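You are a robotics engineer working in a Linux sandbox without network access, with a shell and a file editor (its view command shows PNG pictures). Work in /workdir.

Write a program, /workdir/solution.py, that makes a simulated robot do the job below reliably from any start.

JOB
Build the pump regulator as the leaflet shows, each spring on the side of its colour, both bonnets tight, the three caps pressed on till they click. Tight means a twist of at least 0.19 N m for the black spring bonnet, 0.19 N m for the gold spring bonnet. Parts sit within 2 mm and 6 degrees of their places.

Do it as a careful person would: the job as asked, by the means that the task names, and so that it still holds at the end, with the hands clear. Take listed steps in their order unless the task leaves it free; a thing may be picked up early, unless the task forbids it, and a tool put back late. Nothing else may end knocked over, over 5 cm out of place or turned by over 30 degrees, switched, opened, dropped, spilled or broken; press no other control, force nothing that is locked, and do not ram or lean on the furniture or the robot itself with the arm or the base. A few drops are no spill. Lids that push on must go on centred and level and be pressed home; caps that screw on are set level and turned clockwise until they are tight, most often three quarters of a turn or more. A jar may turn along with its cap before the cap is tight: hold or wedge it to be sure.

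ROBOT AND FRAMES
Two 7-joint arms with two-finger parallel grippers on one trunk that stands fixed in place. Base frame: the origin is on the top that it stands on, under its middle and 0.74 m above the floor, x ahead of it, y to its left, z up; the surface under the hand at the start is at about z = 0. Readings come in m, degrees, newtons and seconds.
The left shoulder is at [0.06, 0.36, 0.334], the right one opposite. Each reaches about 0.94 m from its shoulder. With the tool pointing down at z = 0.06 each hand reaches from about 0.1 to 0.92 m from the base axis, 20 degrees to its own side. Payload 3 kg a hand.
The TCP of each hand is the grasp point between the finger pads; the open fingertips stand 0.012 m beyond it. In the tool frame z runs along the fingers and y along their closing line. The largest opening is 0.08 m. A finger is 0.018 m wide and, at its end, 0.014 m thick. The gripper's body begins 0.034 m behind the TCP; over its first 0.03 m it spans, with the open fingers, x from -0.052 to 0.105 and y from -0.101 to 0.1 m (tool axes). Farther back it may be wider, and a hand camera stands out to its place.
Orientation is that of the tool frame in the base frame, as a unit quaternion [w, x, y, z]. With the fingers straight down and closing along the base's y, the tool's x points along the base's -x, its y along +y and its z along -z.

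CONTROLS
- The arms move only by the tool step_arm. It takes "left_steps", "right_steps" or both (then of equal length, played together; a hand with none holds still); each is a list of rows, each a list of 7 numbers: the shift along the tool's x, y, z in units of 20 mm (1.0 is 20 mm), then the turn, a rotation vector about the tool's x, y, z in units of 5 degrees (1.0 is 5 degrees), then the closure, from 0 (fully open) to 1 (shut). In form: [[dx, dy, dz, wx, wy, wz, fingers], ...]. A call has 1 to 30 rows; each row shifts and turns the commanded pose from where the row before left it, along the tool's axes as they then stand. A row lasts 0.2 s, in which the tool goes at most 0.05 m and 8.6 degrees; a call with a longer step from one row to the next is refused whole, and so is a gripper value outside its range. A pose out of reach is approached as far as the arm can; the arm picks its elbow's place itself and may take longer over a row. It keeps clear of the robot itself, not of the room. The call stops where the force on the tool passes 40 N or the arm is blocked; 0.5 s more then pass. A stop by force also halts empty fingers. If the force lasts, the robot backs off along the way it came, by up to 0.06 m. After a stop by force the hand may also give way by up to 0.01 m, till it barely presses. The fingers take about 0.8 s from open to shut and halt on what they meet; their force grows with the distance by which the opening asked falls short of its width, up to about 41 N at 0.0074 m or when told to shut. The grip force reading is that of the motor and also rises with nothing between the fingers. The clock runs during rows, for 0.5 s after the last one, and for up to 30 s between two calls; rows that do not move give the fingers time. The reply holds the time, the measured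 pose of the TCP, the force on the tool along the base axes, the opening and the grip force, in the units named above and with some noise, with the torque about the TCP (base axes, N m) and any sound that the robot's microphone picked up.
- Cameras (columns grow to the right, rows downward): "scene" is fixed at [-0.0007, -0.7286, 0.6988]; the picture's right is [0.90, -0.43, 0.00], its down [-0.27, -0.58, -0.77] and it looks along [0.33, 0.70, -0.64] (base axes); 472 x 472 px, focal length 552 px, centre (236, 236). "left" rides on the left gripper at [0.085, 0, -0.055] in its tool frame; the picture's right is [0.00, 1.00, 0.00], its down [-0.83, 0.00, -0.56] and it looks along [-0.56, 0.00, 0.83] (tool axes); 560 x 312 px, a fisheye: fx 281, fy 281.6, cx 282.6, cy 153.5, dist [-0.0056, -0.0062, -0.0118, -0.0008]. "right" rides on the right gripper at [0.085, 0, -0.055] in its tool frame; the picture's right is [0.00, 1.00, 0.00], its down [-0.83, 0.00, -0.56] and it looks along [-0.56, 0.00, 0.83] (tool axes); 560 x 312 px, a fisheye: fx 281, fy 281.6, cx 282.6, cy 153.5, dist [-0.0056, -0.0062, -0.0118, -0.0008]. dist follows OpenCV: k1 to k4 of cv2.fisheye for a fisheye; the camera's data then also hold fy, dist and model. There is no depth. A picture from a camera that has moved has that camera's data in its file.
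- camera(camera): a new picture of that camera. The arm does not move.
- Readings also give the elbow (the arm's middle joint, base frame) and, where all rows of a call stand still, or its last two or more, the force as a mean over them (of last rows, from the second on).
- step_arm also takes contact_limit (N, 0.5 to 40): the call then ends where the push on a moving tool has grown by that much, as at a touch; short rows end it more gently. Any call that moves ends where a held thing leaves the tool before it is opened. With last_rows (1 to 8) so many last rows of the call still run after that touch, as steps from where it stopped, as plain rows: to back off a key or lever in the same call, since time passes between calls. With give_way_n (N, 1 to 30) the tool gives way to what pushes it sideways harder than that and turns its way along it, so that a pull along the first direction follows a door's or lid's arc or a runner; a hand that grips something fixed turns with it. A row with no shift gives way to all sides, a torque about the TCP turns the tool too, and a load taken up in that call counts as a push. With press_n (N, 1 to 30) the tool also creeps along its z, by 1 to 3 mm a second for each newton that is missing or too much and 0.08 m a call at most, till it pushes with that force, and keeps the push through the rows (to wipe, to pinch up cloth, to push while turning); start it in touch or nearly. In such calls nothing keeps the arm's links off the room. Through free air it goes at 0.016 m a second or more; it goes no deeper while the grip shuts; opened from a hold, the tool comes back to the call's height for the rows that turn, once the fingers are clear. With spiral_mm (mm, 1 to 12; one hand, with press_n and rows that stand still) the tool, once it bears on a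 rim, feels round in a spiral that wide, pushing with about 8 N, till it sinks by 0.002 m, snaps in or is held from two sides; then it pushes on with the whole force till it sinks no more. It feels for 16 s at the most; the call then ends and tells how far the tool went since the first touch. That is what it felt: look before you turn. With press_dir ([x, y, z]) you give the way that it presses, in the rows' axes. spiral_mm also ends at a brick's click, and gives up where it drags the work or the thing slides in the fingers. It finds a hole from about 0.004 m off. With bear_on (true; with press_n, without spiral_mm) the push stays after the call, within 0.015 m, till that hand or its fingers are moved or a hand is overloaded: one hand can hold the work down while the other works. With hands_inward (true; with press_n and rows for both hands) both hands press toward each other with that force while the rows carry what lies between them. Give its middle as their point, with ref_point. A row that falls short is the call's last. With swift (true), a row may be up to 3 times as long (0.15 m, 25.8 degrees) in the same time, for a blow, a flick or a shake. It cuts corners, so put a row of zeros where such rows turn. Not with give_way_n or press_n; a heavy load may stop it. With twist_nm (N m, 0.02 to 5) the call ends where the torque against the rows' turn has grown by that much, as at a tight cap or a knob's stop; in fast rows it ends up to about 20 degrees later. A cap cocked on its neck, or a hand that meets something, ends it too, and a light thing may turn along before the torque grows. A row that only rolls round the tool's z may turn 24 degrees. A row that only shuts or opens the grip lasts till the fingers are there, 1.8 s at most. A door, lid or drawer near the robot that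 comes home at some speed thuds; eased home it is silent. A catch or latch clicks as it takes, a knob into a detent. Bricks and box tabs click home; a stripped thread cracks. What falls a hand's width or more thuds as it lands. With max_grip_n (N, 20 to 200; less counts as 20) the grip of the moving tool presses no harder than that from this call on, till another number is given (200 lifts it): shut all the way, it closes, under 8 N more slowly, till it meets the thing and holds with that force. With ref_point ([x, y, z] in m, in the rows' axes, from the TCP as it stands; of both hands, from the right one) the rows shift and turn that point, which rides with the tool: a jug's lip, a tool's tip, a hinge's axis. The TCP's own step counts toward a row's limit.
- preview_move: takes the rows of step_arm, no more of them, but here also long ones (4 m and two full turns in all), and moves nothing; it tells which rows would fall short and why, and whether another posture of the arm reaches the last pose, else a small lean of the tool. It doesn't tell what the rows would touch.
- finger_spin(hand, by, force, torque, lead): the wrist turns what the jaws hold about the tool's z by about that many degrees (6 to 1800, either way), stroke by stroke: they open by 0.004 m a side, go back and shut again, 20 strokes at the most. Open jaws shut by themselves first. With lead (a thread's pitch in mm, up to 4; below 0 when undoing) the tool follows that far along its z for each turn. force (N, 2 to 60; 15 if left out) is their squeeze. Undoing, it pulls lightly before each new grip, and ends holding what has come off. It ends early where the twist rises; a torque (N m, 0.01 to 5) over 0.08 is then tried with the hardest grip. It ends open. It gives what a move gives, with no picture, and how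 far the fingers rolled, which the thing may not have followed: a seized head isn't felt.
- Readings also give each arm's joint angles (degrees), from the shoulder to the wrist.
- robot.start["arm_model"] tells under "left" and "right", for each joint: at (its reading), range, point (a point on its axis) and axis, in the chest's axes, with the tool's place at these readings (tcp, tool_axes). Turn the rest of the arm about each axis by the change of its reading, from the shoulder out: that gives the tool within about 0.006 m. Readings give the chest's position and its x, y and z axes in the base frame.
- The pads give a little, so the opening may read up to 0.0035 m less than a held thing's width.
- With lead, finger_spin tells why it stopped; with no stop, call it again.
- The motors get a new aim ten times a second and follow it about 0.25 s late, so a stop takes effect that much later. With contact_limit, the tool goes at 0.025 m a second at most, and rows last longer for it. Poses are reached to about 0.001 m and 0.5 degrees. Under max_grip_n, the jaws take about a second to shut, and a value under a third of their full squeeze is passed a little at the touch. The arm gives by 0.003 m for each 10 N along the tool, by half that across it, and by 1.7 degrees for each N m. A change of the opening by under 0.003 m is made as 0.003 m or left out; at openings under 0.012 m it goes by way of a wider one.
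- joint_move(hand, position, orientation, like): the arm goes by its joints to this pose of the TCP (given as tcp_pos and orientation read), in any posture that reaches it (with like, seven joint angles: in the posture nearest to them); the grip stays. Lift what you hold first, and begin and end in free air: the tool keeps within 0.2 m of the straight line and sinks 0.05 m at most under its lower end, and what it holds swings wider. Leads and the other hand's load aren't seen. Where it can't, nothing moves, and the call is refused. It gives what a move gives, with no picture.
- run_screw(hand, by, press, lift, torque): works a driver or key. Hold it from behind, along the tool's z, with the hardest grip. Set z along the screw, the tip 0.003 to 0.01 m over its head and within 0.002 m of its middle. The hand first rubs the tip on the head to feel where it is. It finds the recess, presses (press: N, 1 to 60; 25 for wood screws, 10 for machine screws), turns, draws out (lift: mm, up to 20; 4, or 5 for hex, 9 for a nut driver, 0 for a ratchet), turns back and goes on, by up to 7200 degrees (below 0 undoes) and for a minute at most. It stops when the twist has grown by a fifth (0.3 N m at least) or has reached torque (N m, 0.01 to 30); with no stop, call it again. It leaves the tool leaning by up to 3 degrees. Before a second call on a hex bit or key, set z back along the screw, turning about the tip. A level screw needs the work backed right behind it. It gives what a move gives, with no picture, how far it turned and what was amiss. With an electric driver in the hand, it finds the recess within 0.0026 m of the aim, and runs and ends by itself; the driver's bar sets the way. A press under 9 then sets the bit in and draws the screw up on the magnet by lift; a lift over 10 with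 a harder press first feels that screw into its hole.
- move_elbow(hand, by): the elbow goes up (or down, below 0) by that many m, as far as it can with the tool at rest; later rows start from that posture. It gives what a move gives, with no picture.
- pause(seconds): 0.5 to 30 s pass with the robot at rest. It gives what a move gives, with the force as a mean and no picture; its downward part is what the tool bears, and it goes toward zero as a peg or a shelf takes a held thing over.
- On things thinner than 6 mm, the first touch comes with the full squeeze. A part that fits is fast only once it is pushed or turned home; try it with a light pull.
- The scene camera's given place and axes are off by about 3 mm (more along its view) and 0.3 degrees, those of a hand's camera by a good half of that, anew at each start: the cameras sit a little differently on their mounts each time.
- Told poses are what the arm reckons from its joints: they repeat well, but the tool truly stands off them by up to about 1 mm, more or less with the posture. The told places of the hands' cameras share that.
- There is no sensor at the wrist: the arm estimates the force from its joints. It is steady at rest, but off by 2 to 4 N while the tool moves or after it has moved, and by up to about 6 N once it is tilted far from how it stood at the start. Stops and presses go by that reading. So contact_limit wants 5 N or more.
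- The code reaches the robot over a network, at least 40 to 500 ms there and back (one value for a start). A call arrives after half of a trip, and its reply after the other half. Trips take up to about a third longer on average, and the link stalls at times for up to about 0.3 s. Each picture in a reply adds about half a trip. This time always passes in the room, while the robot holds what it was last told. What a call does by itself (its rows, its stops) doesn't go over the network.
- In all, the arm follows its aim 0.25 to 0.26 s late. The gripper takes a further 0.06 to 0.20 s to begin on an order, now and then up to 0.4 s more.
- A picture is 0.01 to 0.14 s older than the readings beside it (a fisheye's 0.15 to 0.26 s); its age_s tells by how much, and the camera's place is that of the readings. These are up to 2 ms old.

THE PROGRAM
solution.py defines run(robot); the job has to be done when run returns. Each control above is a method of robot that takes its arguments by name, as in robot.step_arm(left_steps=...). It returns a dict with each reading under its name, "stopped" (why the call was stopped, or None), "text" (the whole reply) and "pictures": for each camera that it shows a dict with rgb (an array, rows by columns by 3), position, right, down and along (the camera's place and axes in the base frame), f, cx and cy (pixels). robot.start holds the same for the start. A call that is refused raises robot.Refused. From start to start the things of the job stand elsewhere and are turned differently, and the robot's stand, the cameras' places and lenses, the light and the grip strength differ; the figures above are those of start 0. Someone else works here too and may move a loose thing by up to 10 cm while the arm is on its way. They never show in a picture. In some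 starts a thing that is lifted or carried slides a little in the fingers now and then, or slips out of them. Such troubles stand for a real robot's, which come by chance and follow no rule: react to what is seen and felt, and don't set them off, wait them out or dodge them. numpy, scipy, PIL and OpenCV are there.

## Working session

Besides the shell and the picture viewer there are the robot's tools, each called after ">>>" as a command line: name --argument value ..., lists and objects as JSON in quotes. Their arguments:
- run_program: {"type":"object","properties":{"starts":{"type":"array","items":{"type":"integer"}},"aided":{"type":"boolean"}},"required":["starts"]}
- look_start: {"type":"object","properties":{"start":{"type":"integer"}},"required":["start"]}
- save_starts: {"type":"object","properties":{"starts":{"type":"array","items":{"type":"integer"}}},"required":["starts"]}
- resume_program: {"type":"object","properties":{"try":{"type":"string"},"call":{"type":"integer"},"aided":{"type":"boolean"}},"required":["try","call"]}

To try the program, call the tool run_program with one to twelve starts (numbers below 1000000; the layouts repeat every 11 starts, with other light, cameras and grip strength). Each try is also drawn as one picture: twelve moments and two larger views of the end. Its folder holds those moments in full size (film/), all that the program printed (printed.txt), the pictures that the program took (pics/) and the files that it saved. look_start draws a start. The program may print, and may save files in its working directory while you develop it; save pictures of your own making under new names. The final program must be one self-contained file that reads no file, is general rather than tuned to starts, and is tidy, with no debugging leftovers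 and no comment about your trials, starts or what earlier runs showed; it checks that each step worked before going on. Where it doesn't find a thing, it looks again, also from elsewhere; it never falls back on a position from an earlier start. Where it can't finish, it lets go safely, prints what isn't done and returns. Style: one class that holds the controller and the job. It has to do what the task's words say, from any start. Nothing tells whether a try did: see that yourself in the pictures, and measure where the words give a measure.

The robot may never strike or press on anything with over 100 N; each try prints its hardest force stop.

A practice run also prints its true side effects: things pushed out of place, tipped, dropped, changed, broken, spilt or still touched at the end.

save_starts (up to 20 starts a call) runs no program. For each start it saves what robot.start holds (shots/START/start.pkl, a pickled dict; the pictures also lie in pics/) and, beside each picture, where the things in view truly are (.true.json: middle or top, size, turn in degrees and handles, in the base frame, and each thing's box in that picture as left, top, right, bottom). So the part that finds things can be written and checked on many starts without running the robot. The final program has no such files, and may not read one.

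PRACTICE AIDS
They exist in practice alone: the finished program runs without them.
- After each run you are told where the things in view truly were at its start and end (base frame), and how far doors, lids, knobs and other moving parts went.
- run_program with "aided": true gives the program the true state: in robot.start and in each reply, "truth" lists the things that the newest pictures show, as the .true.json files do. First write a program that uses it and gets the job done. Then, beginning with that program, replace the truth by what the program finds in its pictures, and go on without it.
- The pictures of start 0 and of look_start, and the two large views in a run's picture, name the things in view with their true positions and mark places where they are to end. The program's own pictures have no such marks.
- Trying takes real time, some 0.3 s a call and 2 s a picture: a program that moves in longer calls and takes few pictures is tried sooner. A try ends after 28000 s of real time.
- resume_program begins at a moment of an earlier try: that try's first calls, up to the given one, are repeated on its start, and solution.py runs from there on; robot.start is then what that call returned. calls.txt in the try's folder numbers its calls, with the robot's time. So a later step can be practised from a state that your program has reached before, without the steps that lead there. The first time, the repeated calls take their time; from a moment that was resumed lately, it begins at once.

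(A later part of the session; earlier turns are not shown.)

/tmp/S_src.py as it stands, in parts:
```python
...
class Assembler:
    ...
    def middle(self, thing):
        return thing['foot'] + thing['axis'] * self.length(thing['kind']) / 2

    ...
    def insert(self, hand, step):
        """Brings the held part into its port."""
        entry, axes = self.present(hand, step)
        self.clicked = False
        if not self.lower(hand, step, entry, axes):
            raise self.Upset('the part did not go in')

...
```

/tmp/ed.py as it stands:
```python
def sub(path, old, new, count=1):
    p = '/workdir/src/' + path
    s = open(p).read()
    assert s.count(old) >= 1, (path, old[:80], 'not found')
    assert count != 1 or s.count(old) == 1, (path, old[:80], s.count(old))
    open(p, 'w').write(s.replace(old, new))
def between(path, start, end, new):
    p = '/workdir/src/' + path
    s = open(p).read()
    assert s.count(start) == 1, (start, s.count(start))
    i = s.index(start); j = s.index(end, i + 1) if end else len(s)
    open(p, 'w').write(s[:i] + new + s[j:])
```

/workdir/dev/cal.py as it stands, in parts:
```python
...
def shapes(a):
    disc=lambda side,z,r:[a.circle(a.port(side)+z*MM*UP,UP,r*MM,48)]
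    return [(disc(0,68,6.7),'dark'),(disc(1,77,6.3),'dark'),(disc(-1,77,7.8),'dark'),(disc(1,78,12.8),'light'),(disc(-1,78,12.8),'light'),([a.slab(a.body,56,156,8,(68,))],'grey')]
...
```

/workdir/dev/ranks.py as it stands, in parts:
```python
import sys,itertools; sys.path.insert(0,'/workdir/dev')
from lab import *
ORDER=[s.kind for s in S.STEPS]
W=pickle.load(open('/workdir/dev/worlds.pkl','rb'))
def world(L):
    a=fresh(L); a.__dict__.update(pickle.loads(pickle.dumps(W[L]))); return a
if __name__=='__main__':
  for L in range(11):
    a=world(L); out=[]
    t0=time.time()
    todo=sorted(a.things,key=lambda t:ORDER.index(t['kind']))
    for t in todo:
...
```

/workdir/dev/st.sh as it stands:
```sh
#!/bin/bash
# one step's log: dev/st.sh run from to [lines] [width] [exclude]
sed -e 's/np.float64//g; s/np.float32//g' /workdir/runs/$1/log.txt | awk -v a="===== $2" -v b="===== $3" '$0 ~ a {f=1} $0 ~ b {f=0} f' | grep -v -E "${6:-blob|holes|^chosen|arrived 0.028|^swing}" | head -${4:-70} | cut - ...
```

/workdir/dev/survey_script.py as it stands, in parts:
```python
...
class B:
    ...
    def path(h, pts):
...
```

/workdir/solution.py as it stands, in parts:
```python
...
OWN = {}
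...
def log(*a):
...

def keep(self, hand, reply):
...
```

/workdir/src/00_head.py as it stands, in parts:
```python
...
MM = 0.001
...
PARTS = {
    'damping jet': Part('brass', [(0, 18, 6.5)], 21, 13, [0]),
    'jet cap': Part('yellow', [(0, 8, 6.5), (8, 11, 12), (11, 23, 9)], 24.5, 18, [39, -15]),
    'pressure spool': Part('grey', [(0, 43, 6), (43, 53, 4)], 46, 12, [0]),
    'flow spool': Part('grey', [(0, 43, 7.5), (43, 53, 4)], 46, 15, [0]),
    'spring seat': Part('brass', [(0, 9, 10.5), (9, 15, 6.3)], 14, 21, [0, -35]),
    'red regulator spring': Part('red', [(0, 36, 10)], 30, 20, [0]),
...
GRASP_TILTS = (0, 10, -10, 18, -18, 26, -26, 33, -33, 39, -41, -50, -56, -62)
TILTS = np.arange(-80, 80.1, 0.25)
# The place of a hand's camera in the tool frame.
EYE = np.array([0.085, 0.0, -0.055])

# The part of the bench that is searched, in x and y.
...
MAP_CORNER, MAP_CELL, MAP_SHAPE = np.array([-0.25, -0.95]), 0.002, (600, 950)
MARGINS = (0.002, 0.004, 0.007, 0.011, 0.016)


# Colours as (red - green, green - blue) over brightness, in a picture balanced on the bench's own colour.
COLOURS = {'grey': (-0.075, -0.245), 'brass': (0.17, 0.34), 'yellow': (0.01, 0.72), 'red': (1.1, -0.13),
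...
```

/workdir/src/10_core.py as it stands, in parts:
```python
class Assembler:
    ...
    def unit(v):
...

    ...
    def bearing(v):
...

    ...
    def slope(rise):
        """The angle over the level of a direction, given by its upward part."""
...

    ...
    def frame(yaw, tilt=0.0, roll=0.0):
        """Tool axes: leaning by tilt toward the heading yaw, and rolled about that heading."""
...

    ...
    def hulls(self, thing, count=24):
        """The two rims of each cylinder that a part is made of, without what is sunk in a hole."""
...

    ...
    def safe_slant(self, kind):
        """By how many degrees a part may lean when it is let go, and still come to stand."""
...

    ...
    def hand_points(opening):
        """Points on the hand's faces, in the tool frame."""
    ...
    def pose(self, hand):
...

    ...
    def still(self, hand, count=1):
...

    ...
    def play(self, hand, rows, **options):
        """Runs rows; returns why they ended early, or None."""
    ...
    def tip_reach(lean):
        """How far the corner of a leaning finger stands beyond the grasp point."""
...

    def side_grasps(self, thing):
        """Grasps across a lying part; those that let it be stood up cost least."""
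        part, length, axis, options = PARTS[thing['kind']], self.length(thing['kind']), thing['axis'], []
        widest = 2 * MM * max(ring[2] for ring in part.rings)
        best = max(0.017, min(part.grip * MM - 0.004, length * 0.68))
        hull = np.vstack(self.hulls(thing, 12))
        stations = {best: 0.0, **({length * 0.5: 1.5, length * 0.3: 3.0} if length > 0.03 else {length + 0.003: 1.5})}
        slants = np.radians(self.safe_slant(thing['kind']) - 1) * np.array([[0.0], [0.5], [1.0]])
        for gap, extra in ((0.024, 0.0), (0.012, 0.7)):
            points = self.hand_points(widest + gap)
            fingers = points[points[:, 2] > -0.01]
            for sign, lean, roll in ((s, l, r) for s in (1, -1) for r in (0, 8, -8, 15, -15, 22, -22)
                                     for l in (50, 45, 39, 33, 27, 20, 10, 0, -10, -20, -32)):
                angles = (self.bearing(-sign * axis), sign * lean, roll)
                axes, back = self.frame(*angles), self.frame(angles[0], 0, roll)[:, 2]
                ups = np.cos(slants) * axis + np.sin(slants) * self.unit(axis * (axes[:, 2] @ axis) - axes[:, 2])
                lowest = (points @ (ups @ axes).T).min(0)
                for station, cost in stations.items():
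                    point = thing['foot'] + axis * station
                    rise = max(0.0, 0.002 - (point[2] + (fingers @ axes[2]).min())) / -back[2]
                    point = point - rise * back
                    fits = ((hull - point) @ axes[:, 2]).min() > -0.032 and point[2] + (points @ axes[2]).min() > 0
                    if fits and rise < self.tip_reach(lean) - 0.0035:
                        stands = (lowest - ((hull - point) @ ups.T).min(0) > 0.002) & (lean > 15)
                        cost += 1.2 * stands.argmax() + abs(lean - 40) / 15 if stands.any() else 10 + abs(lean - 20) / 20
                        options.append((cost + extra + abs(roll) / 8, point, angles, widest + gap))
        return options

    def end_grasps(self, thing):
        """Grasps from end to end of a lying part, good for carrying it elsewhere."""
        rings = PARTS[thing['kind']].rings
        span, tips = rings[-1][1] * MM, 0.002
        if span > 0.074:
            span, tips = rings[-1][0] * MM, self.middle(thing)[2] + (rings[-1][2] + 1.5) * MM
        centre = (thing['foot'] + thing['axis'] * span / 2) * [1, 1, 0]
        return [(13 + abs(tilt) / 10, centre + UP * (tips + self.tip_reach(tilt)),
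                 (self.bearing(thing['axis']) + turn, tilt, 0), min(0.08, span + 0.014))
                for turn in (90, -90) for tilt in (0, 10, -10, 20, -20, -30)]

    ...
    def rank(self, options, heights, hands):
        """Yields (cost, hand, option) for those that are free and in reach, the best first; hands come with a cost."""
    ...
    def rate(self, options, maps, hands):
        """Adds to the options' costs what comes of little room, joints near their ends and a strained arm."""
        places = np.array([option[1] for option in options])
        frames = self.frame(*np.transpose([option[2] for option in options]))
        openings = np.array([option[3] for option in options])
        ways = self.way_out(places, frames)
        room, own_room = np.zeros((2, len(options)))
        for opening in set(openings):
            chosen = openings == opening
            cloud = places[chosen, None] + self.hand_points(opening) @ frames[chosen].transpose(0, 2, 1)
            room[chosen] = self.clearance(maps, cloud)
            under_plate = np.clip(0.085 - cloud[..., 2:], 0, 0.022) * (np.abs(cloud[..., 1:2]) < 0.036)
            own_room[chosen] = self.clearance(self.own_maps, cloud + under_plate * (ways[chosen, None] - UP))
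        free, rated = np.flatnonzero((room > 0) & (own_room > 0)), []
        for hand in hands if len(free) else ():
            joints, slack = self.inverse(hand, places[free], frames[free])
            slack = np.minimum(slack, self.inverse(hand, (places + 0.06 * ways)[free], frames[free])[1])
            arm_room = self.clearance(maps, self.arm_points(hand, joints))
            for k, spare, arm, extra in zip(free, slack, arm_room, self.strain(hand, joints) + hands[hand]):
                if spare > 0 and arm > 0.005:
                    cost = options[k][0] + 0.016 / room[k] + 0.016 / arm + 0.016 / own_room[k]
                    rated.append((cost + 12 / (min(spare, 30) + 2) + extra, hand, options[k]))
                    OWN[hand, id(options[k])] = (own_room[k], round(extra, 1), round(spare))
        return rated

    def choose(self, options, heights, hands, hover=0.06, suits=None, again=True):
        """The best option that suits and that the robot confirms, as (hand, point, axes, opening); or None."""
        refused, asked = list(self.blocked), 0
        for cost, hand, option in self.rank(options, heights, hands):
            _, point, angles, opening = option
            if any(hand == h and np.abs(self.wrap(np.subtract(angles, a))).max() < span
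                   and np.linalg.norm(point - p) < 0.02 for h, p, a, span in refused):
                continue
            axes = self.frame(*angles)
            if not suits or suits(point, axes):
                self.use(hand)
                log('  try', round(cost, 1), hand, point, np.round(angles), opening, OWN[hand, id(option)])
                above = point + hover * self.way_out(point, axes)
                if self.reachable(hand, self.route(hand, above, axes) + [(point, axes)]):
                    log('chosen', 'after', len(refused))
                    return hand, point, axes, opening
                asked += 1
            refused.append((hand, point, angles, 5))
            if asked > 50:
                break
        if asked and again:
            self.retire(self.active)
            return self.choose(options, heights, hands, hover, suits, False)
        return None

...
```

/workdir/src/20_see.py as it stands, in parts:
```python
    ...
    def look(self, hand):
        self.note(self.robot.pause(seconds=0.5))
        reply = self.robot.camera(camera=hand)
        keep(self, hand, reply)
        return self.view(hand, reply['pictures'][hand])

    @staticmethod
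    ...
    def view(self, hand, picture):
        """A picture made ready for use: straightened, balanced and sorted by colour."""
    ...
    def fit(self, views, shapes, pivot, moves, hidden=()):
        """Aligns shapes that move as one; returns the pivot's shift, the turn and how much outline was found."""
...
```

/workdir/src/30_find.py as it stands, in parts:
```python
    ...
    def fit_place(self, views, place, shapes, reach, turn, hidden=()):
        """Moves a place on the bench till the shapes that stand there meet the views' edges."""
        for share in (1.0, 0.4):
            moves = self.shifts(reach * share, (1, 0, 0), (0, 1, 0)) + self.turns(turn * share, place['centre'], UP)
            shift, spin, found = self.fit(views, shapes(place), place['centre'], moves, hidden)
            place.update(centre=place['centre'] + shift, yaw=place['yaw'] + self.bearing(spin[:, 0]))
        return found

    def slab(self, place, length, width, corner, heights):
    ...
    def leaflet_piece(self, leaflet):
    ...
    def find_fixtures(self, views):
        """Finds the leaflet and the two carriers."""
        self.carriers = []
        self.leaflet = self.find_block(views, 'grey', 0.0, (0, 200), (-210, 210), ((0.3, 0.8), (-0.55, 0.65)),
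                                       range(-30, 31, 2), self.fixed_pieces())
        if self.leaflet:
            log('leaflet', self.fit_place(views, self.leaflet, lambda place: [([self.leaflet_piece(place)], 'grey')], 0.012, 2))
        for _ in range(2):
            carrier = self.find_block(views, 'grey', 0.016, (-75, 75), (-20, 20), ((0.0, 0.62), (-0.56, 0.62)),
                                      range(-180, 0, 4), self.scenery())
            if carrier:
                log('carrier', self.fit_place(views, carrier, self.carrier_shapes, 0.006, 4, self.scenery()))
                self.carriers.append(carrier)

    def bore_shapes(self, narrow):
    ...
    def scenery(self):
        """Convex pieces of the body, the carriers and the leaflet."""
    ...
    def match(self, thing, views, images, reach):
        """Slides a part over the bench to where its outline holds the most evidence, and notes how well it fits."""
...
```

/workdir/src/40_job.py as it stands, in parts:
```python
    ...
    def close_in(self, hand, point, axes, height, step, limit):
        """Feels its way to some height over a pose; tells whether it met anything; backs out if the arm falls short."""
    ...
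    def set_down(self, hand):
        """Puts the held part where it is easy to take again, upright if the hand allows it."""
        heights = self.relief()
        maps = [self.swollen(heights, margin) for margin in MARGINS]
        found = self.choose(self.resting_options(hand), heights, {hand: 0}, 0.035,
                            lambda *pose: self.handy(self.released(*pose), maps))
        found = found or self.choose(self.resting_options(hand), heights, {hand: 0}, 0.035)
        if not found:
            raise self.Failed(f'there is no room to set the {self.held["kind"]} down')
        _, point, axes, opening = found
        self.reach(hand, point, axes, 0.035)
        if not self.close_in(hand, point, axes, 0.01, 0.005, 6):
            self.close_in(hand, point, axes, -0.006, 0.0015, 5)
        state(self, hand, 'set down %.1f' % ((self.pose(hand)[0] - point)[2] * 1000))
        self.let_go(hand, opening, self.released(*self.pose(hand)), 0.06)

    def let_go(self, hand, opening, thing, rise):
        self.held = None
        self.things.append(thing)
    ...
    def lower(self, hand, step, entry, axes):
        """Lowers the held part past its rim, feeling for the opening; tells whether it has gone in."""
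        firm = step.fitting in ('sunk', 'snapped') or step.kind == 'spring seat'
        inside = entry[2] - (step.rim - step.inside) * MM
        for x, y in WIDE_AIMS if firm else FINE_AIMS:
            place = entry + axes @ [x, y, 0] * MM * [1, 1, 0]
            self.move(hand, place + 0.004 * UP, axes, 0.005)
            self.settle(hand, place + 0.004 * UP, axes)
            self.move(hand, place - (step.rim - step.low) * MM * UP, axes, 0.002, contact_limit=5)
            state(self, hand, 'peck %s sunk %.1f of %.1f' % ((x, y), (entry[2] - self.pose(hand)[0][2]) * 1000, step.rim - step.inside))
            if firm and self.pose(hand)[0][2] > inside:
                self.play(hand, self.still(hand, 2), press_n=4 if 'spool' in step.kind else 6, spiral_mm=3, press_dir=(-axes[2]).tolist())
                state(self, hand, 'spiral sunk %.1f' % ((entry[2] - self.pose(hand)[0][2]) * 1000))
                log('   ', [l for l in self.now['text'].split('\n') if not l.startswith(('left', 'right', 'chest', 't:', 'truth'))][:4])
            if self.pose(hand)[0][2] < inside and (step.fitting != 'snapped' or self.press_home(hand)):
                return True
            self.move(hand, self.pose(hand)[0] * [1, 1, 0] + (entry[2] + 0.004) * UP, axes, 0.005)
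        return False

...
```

```bash
cd /workdir && cat > /tmp/e1.py <<'EOF'
import sys; sys.path.insert(0,'/tmp')
from ed import *
sub('00_head.py', "21, [0, -35])", "21, [0, -42])")
between('10_core.py', "    def side_grasps(self, thing):", "    def end_grasps(self, thing):", '''    def side_grasps(self, thing):
        """Grasps across a lying part; those that let it be stood up cost least, then those that let it be raised."""
        part, length, axis, options = PARTS[thing['kind']], self.length(thing['kind']), thing['axis'], []
        widest, hull = 2 * MM * max(ring[2] for ring in part.rings), np.vstack(self.hulls(thing, 12))
        best = max(0.017, min(part.grip * MM - 0.004, length * 0.68))
        stations = {best: 0.0, **({length * 0.5: 1.5, length * 0.3: 3.0} if length > 0.03 else {length + 0.003: 1.5})}
        slopes = [90 - share * (self.safe_slant(thing['kind']) - 1) for share in (0, 0.5, 1)]
        slopes = np.radians(slopes + [slope for slope in part.lies if slope > self.slope(axis[2]) + 10])[:, None]
        for gap, extra in ((0.024, 0.0), (0.012, 0.7)):
            points = self.hand_points(widest + gap)
            fingers = points[points[:, 2] > -0.01]
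            for sign, roll, lean in product((1, -1), SIDE_ROLLS, SIDE_LEANS):
                angles = (self.bearing(-sign * axis), sign * lean, roll)
                axes, back = self.frame(*angles), self.frame(angles[0], 0, roll)[:, 2]
                ups = np.sin(slopes) * axis + np.cos(slopes) * self.unit(axis * (axes[:, 2] @ axis) - axes[:, 2])
                lowest = (points @ (ups @ axes).T).min(0)
                for station, cost in stations.items():
                    point = thing['foot'] + axis * station
                    rise = max(0.0, 0.002 - (point[2] + (fingers @ axes[2]).min())) / -back[2]
                    point = point - rise * back
                    fits = ((hull - point) @ axes[:, 2]).min() > -0.032 and point[2] + (points @ axes[2]).min() > 0
                    if fits and rise < self.tip_reach(lean) - 0.0035:
                        rests = lowest - ((hull - point) @ ups.T).min(0) > 0.002
                        if rests[:3].any() and lean > 15:
                            cost += 1.2 * rests.argmax() + abs(lean - 40) / 15
                        else:
                            cost += (6 if rests[3:].any() else 10) + abs(lean - 20) / 20
                        options.append((cost + extra + abs(roll) / 8, point, angles, widest + gap))
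        return options

''')
sub('00_head.py', "TILTS = np.arange(-80, 80.1, 0.25)\n", "TILTS = np.arange(-80, 80.1, 0.25)\n# How the tool may lean toward the foot of a lying part, and roll about that part, in degrees.\nSIDE_LEANS, SIDE_ROLLS = (50, 45, 39, 33, 27, 20, 10, 0, -10, -20, -32), (0, 8, -8, 15, -15, 22, -22)\n")
EOF
python3 /tmp/e1.py && time python3 dev/t_right.py 10 seat && python3 dev/t_right.py 8 "jet cap"
```

```text
('spring seat', 0) -56>-56:0(0) -50>36:90(86) | -50>36:90(86) | 33>-54:90(87) | 20>-56:90(76) | 33>-54:90(87) | 20>-56:90(76) | 33>-53:90(86) | -39>38:90(77) | -50>36:90(86) | 27>-56:90(83)
('spring seat', -42) -50>3:0(0) 33>-53:90(86) | -20>-19:-42(-42) 0>0:-42(-42) 0>0:-42(-42) 0>0:-42(-42) 0>0:-42(-42) 0>0:-42(-42) LOOP | 0>0:-42(-42) 0>0:-42(-42) 0>0:-42(-42) 0>0:-42(-42) 0>0:-42(-42) 0>0:-42(-42) LOOP | -10>-9:-42(-42) 0>0:-42(-42) 0>0:-42(-42) 0>0:-42(-42) 0>0:-42(-42) 0>0:-42(-42) LOOP | 10>9:-42(-42) 10>9:-42(-42) 10>9:-42(-42) 10>9:-42(-42) 10>9:-42(-42) 10>9:-42(-42) LOOP | 0>0:-42(-42) 0>0:-42(-42) 0>0:-42(-42) 0>0:-42(-42) 0>0:-42(-42) 0>0:-42(-42) LOOP | 0>0:-42(-42) 0>0:-42(-42) 0>0:-42(-42) 0>0:-42(-42) 0>0:-42(-42) 0>0:-42(-42) LOOP | 0>0:-42(-42) 0>0:-42(-42) 0>0:-42(-42) 0>0:-42(-42) 0>0:-42(-42) 0>0:-42(-42) LOOP | -30>-29:-42(-42) 0>0:-42(-42) 0>0:-42(-42) 0>0:-42(-42) 0>0:-42(-42) 0>0:-42(-42) LOOP | 0>-3:-42(-42) 0>0:-42(-42) 0>0:-42(-42) 0>0:-42(-42) 0>0:-42(-42) 0>0:-42(-42) LOOP
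('spring seat', -90) -48>36:0(-6) 33>-53:90(86) | -48>0:-42(-42) 0>0:-42(-42) 0>0:-42(-42) 0>0:-42(-42) 0>0:-42(-42) 0>0:-42(-42) LOOP | 33>-15:-42(-42) 0>0:-42(-42) 0>0:-42(-42) 0>0:-42(-42) 0>0:-42(-42) 0>0:-42(-42) LOOP | -48>0:-42(-42) 0>0:-42(-42) 0>0:-42(-42) 0>0:-42(-42) 0>0:-42(-42) 0>0:-42(-42) LOOP | 33>-15:-42(-42) 0>0:-42(-42) 0>0:-42(-42) 0>0:-42(-42) 0>0:-42(-42) 0>0:-42(-42) LOOP | 33>-15:-42(-42) 0>0:-42(-42) 0>0:-42(-42) 0>0:-42(-42) 0>0:-42(-42) 0>0:-42(-42) LOOP | 33>-15:-42(-42) 0>0:-42(-42) 0>0:-42(-42) 0>0:-42(-42) 0>0:-42(-42) 0>0:-42(-42) LOOP | -48>0:-42(-42) 0>0:-42(-42) 0>0:-42(-42) 0>0:-42(-42) 0>0:-42(-42) 0>0:-42(-42) LOOP | -48>0:-42(-42) 0>0:-42(-42) 0>0:-42(-42) 0>0:-42(-42) 0>0:-42(-42) 0>0:-42(-42) LOOP | -42>6:-42(-42) 0>0:-42(-42) 0>0:-42(-42) 0>0:-42(-42) 0>0:-42(-42) 0>0:-42(-42) LOOP
('jet cap', 39)  | -39>12:90(90) | -20>31:90(90) | -20>32:90(81) | 33>-19:90(81) | 27>-24:90(85) | -39>12:90(90) | -39>12:90(85)
('jet cap', -15) -56>16:39(33) -33>18:90(90) | -50>40:90(76) | -20>34:39(39) -20>31:90(90) | -10>-4:-15(-15) 33>-60:90(79) | 0>-54:39(39) -39>12:90(90) | 10>-44:39(39) -33>18:90(90) | 33>-60:90(79) | 10>-44:39(39) -33>18:90(90)
('jet cap', -90) -48>27:-15(-15) 20>-34:39(39) -39>12:90(90) | -48>27:-15(-15) 33>-60:90(79) | 33>-42:-15(-15) 33>-60:90(79) | 0>-56:-15(-34) 33>-60:90(79) | 33>-42:-15(-15) 33>-60:90(79) | -48>27:-15(-15) -50>40:90(76) | 33>-42:-15(-15) 33>-60:90(79) | 33>-42:-15(-15) 33>-60:90(79)
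real	1m11.936s
user	2m15.683s
sys	0m1.704s
```

```bash
cd /workdir && cat > /tmp/e1.py <<'EOF'
import sys; sys.path.insert(0,'/tmp')
from ed import *
sub('10_core.py', "        best = max(0.017, min(part.grip * MM - 0.004, length * 0.68))\n", "        best = max(0.017, min(part.grip * MM - 0.004, length * 0.68)) if axis[2] > -0.5 else length * 0.65\n")
EOF
python3 /tmp/e1.py && time python3 dev/t_right.py 10 seat
```

```text
('spring seat', 0) -56>-56:0(0) -50>36:90(86) | -50>36:90(86) | 33>-54:90(87) | 20>-56:90(76) | 33>-54:90(87) | 20>-56:90(76) | 33>-53:90(86) | -39>38:90(77) | -50>36:90(86) | 27>-56:90(83)
('spring seat', -42) -50>3:0(0) 33>-53:90(86) | 33>-9:0(0) 33>-53:90(86) | -20>22:0(0) 33>-53:90(86) | 0>0:-42(-42) 20>-22:0(0) 33>-53:90(86) | 20>-22:0(0) -50>36:90(86) | 20>-22:0(0) -50>36:90(86) | -20>22:0(0) 33>-53:90(86) | -32>-32:-42(-42) 20>-22:0(0) -39>37:90(76) | -30>-29:-42(-42) 20>-22:0(0) 33>-53:90(86) | -20>22:0(0) 33>-53:90(86)
('spring seat', -90) -48>36:0(-6) 33>-53:90(86) | -48>0:-42(-42) -20>22:0(0) 27>-54:90(81) | 33>-15:-42(-42) -20>22:0(0) -50>36:90(86) | -48>0:-42(-42) 20>-22:0(0) 33>-53:90(86) | 33>-15:-42(-42) 20>-22:0(0) 33>-53:90(86) | 33>-15:-42(-42) 20>-22:0(0) -50>36:90(86) | 33>-15:-42(-42) -20>22:0(0) 33>-53:90(86) | -48>0:-42(-42) -20>22:0(0) -39>37:90(76) | -48>0:-42(-42) -20>22:0(0) -39>37:90(76) | -42>6:-42(-42) -20>22:0(0) 33>-53:90(86)
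real	1m9.976s
user	2m12.921s
sys	0m0.946s
```

```bash
cd /workdir && dev/st.sh 038_start72 "gold spring bonnet" "red tamper" 45 210 "blob|holes|^chosen|^swing|pic "; echo ------; dev/st.sh 038_start80 "black spring bonnet" "gold spring" 30 230 "blob|holes|^chosen|pic |truth"
```

```text
===== gold spring bonnet -1 953.7
  try 17.7 right [0.4024 0.1039 0.0409] [-203.    0.    0.] 0.08 ((0.016), (0.0), 48)
travel right [0.4024 0.1039 0.1009] [157.   0.   0.] top 0.187 miss 0.0008 None [31.2, 27.4, 21.9, 121.0, -17.4, 34.5, -91.7]
   confirm gold spring bonnet fit 0.98 seen 0.94 edges 0.7 [-0.6  0.9  0. ]
         truth gold spring bonnet lying [0.3996 0.0997 0.0194] err [-0.4  1.7  0.4] tilt 89 age 0
   arrived 0.028 [-0.1 -0.3  0.2]
   confirm gold spring bonnet fit 0.98 seen 0.95 edges 0.69 [-0.2  0.1  0. ]
         truth gold spring bonnet lying [0.3994 0.0998 0.0194] err [-0.6  1.8  0.4] tilt 89 age 0
   arrived 0.0 [-0.2  0.2 -0. ]
   shut [0.4012 0.105  0.0407] F [-0.1 -0.1  1.4] T [-0.23, 0.13, 0.04] w 0.0719 27.3 None t 966.0
  try 5.3 right [ 0.4223 -0.03    0.0407] [150.   0.   0.] 0.08 ((0.016), (0.0), 31)
travel right [ 0.4223 -0.03    0.0757] [150.   0.   0.] top 0.101 miss 0.0011 None [21.5, 20.2, 18.5, 138.5, -16.0, 22.9, -96.1]
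   arrived 0.01 [0.3 0.3 0.5]
   arrived -0.006 [0.4 0.3 5.9]
   set down -0.1 [ 0.4227 -0.0297  0.0406] F [ 0.  -0.4 -1.8] T [-0.13, -0.07, 0.04] w 0.072 26.9 stopped in row 10 (right hand): the force on the tool changed by as much as was asked; the commanded pose now li
travel right [ 0.44 -0.44  0.36] [-0.  0.  0.] top 0.36 miss 0.003 None [-16.9, -29.4, 4.8, 143.3, 2.4, 66.1, -13.8]
  try 3.9 left [ 0.4128 -0.0478  0.0197] [-120.  -39.    0.] 0.063 ((0.016), (0.5), 55)
travel left [ 0.4128 -0.0478  0.0797] [-120.  -39.    0.] top 0.36 miss 0.0025 None [35.5, 35.3, 25.5, 112.3, -52.0, 70.0, -27.0]
   elbow [42.9, 33.4, 17.1, 112.9, -47.6, 66.8, -29.3] 998.3
   confirm gold spring bonnet fit 0.98 seen 0.95 edges 0.69 [-0.3 -2.   0. ]
         truth gold spring bonnet lying [ 0.4202 -0.0368  0.0194] err [-0.8 -0.8 -0.6] tilt 89 age 0
   arrived 0.028 [-0.6 -0.6  0. ]
   confirm gold spring bonnet fit 0.98 seen 0.95 edges 0.67 [ 0.  -0.1  0. ]
         truth gold spring bonnet lying [ 0.4202 -0.0369  0.0194] err [-0.8 -0.9 -0.6] tilt 89 age 0
   arrived 0.0 [0.5 0.1 0.2]
   shut [ 0.4128 -0.0501  0.0199] F [-0.6 -4.5  2.6] T [0.48, -0.02, 0.19] w 0.039 27.2 None t 1008.2
  try 4.6 left [ 0.3851 -0.0702  0.0572] [120.  50.   0.] 0.055 ((0.016), (0.0), 20)
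travel left [ 0.3851 -0.0702  0.0922] [120.  50.   0.] top 0.092 miss 0.0003 None [23.6, 60.0, 43.9, 79.3, -31.7, 106.9, -165.5]
   elbow [46.8, 49.7, 10.3, 81.0, -10.2, 100.0, -180.0] 1018.0
   arrived 0.01 [ 0.1  0.7 10.6]
   set down 20.6 [ 0.3852 -0.0695  0.0778] F [-0.1 -0.6 -3.2] T [0.27, -0.13, 0.14] w 0.039 26.7 stopped in row 5 (left hand): the force on the tool changed by as much as was asked; the commanded pose now lies 
  try 3.4 left [ 0.3849 -0.0692  0.064 ] [0 0 0] 0.055 ((0.016), (0.0), 40)
travel left [ 0.3849 -0.0692  0.124 ] [-0.  0.  0.] top 0.138 miss 0.0007 None [90.5, 22.0, -36.4, 129.1, 22.4, 34.9, 37.7]
   elbow [79.3, 19.6, -25.5, 129.6, 14.6, 33.4, 43.1] 1032.2
   confirm gold spring bonnet fit 0.91 seen 0.76 edges 0.79 [-1.1 -0.2  0. ]
         truth gold spring bonnet upright [ 0.3838 -0.0695  0.042 ] err [-1.2 -0.5  0. ] tilt 0 age 0
   arrived 0.028 [-0.8  0.4  0.1]
   confirm gold spring bonnet fit 0.92 seen 0.79 edges 0.7 [-0.1  0.   0. ]
         truth gold spring bonnet upright [ 0.3837 -0.0695  0.042 ] err [-1.3 -0.5  0. ] tilt 0 age 0
   arrived 0.0 [-0.  -0.6 -0.1]
   shut [ 0.3837 -0.0701  0.0641] F [-0.3  0.4  2.3] T [-0.04, 0.03, 0.1] w 0.0388 27.3 None t 1042.7
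  try 3.9 left [0.3193 0.0819 0.1991] [0. 0. 0.] 0.0508 ((0.016), (0.0), 12)
travel left [0.3193 0.0819 0.2241] [-0.  0.  0.] top 0.224 miss 0.0006 None [74.0, -21.7, -28.7, 156.7, -14.9, 43.4, 57.9]
   elbow [55.7, -19.5, -9.3, 157.0, -4.5, 42.3, 50.2] 1049.1
   sits gold spring bonnet 0.64 [-0.  -0.   1.3] w 0.0388 0.0388
------
===== black spring bonnet 1 784.9
  try 6.7 left [ 0.4128 -0.2239  0.0177] [ 44. -27.   0.] 0.059000000000000004 ((0.016), (0.0), 41)
travel left [ 0.4128 -0.2239  0.0777] [ 44. -27.   0.] top 0.17 miss 0.0006 None [40.0, 43.8, 16.7, 97.4, 24.4, 39.8, 77.4]
   confirm black spring bonnet fit 0.99 seen 0.99 edges 0.71 [-1.1  0.7  0. ]
   arrived 0.028 [-0.1  0.  -0.8]
   confirm black spring bonnet fit 0.99 seen 1.0 edges 0.69 [-0. -0.  0.]
   arrived 0.0 [-0.1 -0.1  0. ]
   shut [ 0.4116 -0.223   0.0177] F [-0.3 -1.3  3.4] T [0.19, -0.24, -0.03] w 0.0347 41.2 None t 800.9
  try 5.4 left [ 0.3495 -0.1058  0.0582] [240.  58.   0.] 0.0507 ((0.016), (0.0), 41)
travel left [ 0.3495 -0.1058  0.0932] [-120.   58.    0.] top 0.101 miss 0.0279 stopped in row 30 (left hand): the arm was blocked; the commanded pose is now the measured one [33.3, 35.3, 8.1, 129.1, -64.6, -30.0, 17.7]
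travel left [0.44 0.44 0.36] [-0.  0.  0.] top 0.36 miss 0.0021 None [-57.3, -39.0, 39.1, 142.4, 24.5, 71.6, -33.0]
swing left [-11.6, -29.4, -0.2, 143.8, -0.1, 65.7, -11.9] None 822.2
UPSET the hand did not get there
  try 5.1 left [0.4192 0.3495 0.0582] [210.  58.   0.] 0.0507 ((0.016), (0.0), 34)
travel left [0.4192 0.3495 0.0932] [-150.   58.    0.] top 0.36 miss 0.0014 None [32.8, 36.6, -41.8, 122.9, 34.7, 94.1, -185.5]
   elbow [-6.0, 27.3, -2.5, 125.0, 19.3, 84.8, -170.8] 833.9
   arrived 0.01 [ 0.3 -0.4  0.2]
   arrived -0.006 [ 0.4 -0.8  7.2]
   set down 1.2 [0.4196 0.3487 0.0594] F [ 0.2 -2.   5.7] T [0.39, -0.39, -0.27] w 0.0347 40.8 stopped in row 8 (left hand): the force on the tool changed by as much as was asked; the commanded pose now lies on the row's line, as 
travel left [0.44 0.44 0.36] [-0.  0.  0.] top 0.36 miss 0.0008 None [-39.7, -32.4, 24.7, 143.2, 13.9, 67.4, -23.9]
swing left [-77.8, -13.6, -1.1, 126.6, -0.3, 67.3, -33.8] None 852.1
swing right [-11.4, -29.5, -0.4, 143.8, -0.2, 65.7, -11.5] None 855.1
  try 4.0 right [0.423  0.3504 0.064 ] [240   0   0] 0.051000000000000004 ((0.016), (0.5), 23)
travel right [0.423  0.3504 0.124 ] [-120.    0.    0.] top 0.36 miss 0.0033 None [50.0, 68.2, 29.6, 45.7, -28.7, 71.5, -168.3]
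   elbow [54.3, 66.0, 19.0, 46.5, -18.2, 69.8, -171.3] 867.1
   confirm black spring bonnet fit 0.98 seen 0.99 edges 0.76 [2.2 1.  0. ]
   arrived 0.028 [ 0.4 -0.7 -1.1]
   confirm black spring bonnet fit 0.97 seen 0.94 edges 0.65 [-0.1  0.2  0. ]
   arrived 0.0 [ 0.3 -0.2 -0.1]
   shut [0.4252 0.3513 0.0637] F [ 0.4 -0.1  0.9] T [0.07, -0.02, 0.0] w 0.0347 40.7 None t 881.8
```

```bash
cd /workdir && cat > /tmp/e1.py <<'EOF'
import sys; sys.path.insert(0,'/tmp')
from ed import *
sub('40_job.py', '''        if not self.close_in(hand, point, axes, 0.01, 0.005, 6):
            self.close_in(hand, point, axes, -0.006, 0.0015, 5)
''', '''        self.close_in(hand, point, axes, 0.01, 0.005, 6)
        for _ in range(3):
            before = self.pose(hand)[0][2]
            self.close_in(hand, point, axes, -0.006, 0.0015, 5)
            if not point[2] + 0.003 < self.pose(hand)[0][2] < before - 0.002:
                break
''')
sub('30_find.py', "            log('leaflet', self.fit_place(views, self.leaflet, lambda place: [([self.leaflet_piece(place)], 'grey')], 0.012, 2))\n",
"            self.fit_place(views, self.leaflet, lambda place: [([self.leaflet_piece(place)], 'grey')], 0.012, 2)\n            log('leaflet', self.leaflet)\n")
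sub('30_find.py', "                log('carrier', self.fit_place(views, carrier, self.carrier_shapes, 0.006, 4, self.scenery()))\n",
"                self.fit_place(views, carrier, self.carrier_shapes, 0.006, 4, self.scenery())\n                log('carrier', carrier)\n")
sub('30_find.py', '''            shift, spin, found = self.fit(views, shapes(place), place['centre'], moves, hidden)
            place.update(centre=place['centre'] + shift, yaw=place['yaw'] + self.bearing(spin[:, 0]))
        return found
''', '''            shift, spin, _ = self.fit(views, shapes(place), place['centre'], moves, hidden)
            place.update(centre=place['centre'] + shift, yaw=place['yaw'] + self.bearing(spin[:, 0]))
''')
sub('20_see.py', '''        reply = self.robot.camera(camera=hand)
        keep(self, hand, reply)
        return self.view(hand, reply['pictures'][hand])
''', '''        reply = self.robot.camera(camera=hand)
        keep(self, hand, reply)
        return self.view(hand, reply['pictures'][hand])
''')
sub('10_core.py', '''        for cost, hand, option in self.rank(options, heights, hands):
            _, point, angles, opening = option
''', '''        for _, hand, (_, point, angles, opening) in self.rank(options, heights, hands):
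''')
sub('10_core.py', "log('  try', round(cost, 1), hand, point, np.round(angles), opening, OWN[hand, id(option)])", "log('  try', round(_, 1), hand, point, np.round(angles), opening)")
sub('10_core.py', "                    OWN[hand, id(options[k])] = (own_room[k], round(extra, 1), round(spare))\n", "")
sub('40_job.py', "                self.play(hand, self.still(hand, 2), press_n=4 if 'spool' in step.kind else 6, spiral_mm=3, press_dir=(-axes[2]).tolist())\n",
"                push = 4 if 'spool' in step.kind else 6\n                self.play(hand, self.still(hand, 2), press_n=push, spiral_mm=3, press_dir=(-axes[2]).tolist())\n")
EOF
python3 /tmp/e1.py && cat build.sh && cat > final.py <<'EOF'
"""Builds the final solution.py: the sources without the development log lines."""
import glob, re, sys
text = ''.join(open(f).read() for f in sorted(glob.glob('/workdir/src/[0-8]*.py')))
lines = [l for l in text.split('\n') if not re.match(r'\s*(log|tell|state|keep)\(', l)]
open(sys.argv[1] if len(sys.argv) > 1 else '/workdir/solution.py', 'w').write('\n'.join(lines))
EOF
python3 final.py /tmp/final.py && python3 -m py_compile /tmp/final.py && wc /tmp/final.py && awk 'length>120{print FILENAME": "FNR": "length": "$0}' /tmp/final.py; python3 -m pyflakes /tmp/final.py 2>&1 | head; for n in $(grep -oP '(?<=def )\w+' /tmp/final.py | sort -u); do c=$(grep -cP "\b$n\b" /tmp/final.py); [ $c -lt 2 ] && echo unused $n; done; for n in $(grep -oP '^[A-Z_]+(, [A-Z_]+)*(?= =)' /tmp/final.py | tr -d ,); do c=$(grep -cP "\b$n\b" /tmp/final.py); [ $c -lt 2 ] && echo unused $n; done
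```

```text
#!/bin/bash
# dev build: numbered sources plus optional experiment file
cd /workdir; cat $(ls src/[0-9]*.py) "$@" > solution.py; python3 -m py_compile solution.py
 1737 11519 97950 /tmp/final.py
/tmp/final.py: 1061: 124:         plan = self.plan(views, [(view['shares']['bench'] / np.float32(127) - 1) * view['clear'] for view in views], points)
/tmp/final.py: 1118: 121:                 thing = best(slope, self.bearing(rough['axis']) + flip + np.array([-8, 0, 8]), self.middle(rough), 0.008)
/tmp/final.py: 1139: 121:         return dict(thing, foot=middle + shift + spin @ (thing['foot'] - middle), axis=spin @ thing['axis'], edges=found)
python3.13: No module named pyflakes
unused __init__
```

```bash
cd /workdir && cat > /tmp/e1.py <<'EOF'
import sys; sys.path.insert(0,'/tmp')
from ed import *
sub('30_find.py', '''        plan = self.plan(views, [(view['shares']['bench'] / np.float32(127) - 1) * view['clear'] for view in views], points)
''', '''        images = [(view['shares']['bench'] / np.float32(127) - 1) * view['clear'] for view in views]
        plan = self.plan(views, images, points)
''')
sub('30_find.py', '''                thing = best(slope, self.bearing(rough['axis']) + flip + np.array([-8, 0, 8]), self.middle(rough), 0.008)
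''', '''                headings = self.bearing(rough['axis']) + flip + np.array([-8, 0, 8])
                thing = best(slope, headings, self.middle(rough), 0.008)
''')
sub('30_find.py', '''        return dict(thing, foot=middle + shift + spin @ (thing['foot'] - middle), axis=spin @ thing['axis'], edges=found)
''', '''        foot = middle + shift + spin @ (thing['foot'] - middle)
        return dict(thing, foot=foot, axis=spin @ thing['axis'], edges=found)
''')
sub('00_head.py', "MARGINS = (0.002, 0.004, 0.007, 0.011, 0.016)\n\n\n", "# The margins, in m, by which the room round the hand is rated.\nMARGINS = (0.002, 0.004, 0.007, 0.011, 0.016)\n\n")
EOF
python3 /tmp/e1.py && ./build.sh && python3 final.py /tmp/final.py && awk 'length>120' /tmp/final.py
```

```text
(no output)
```

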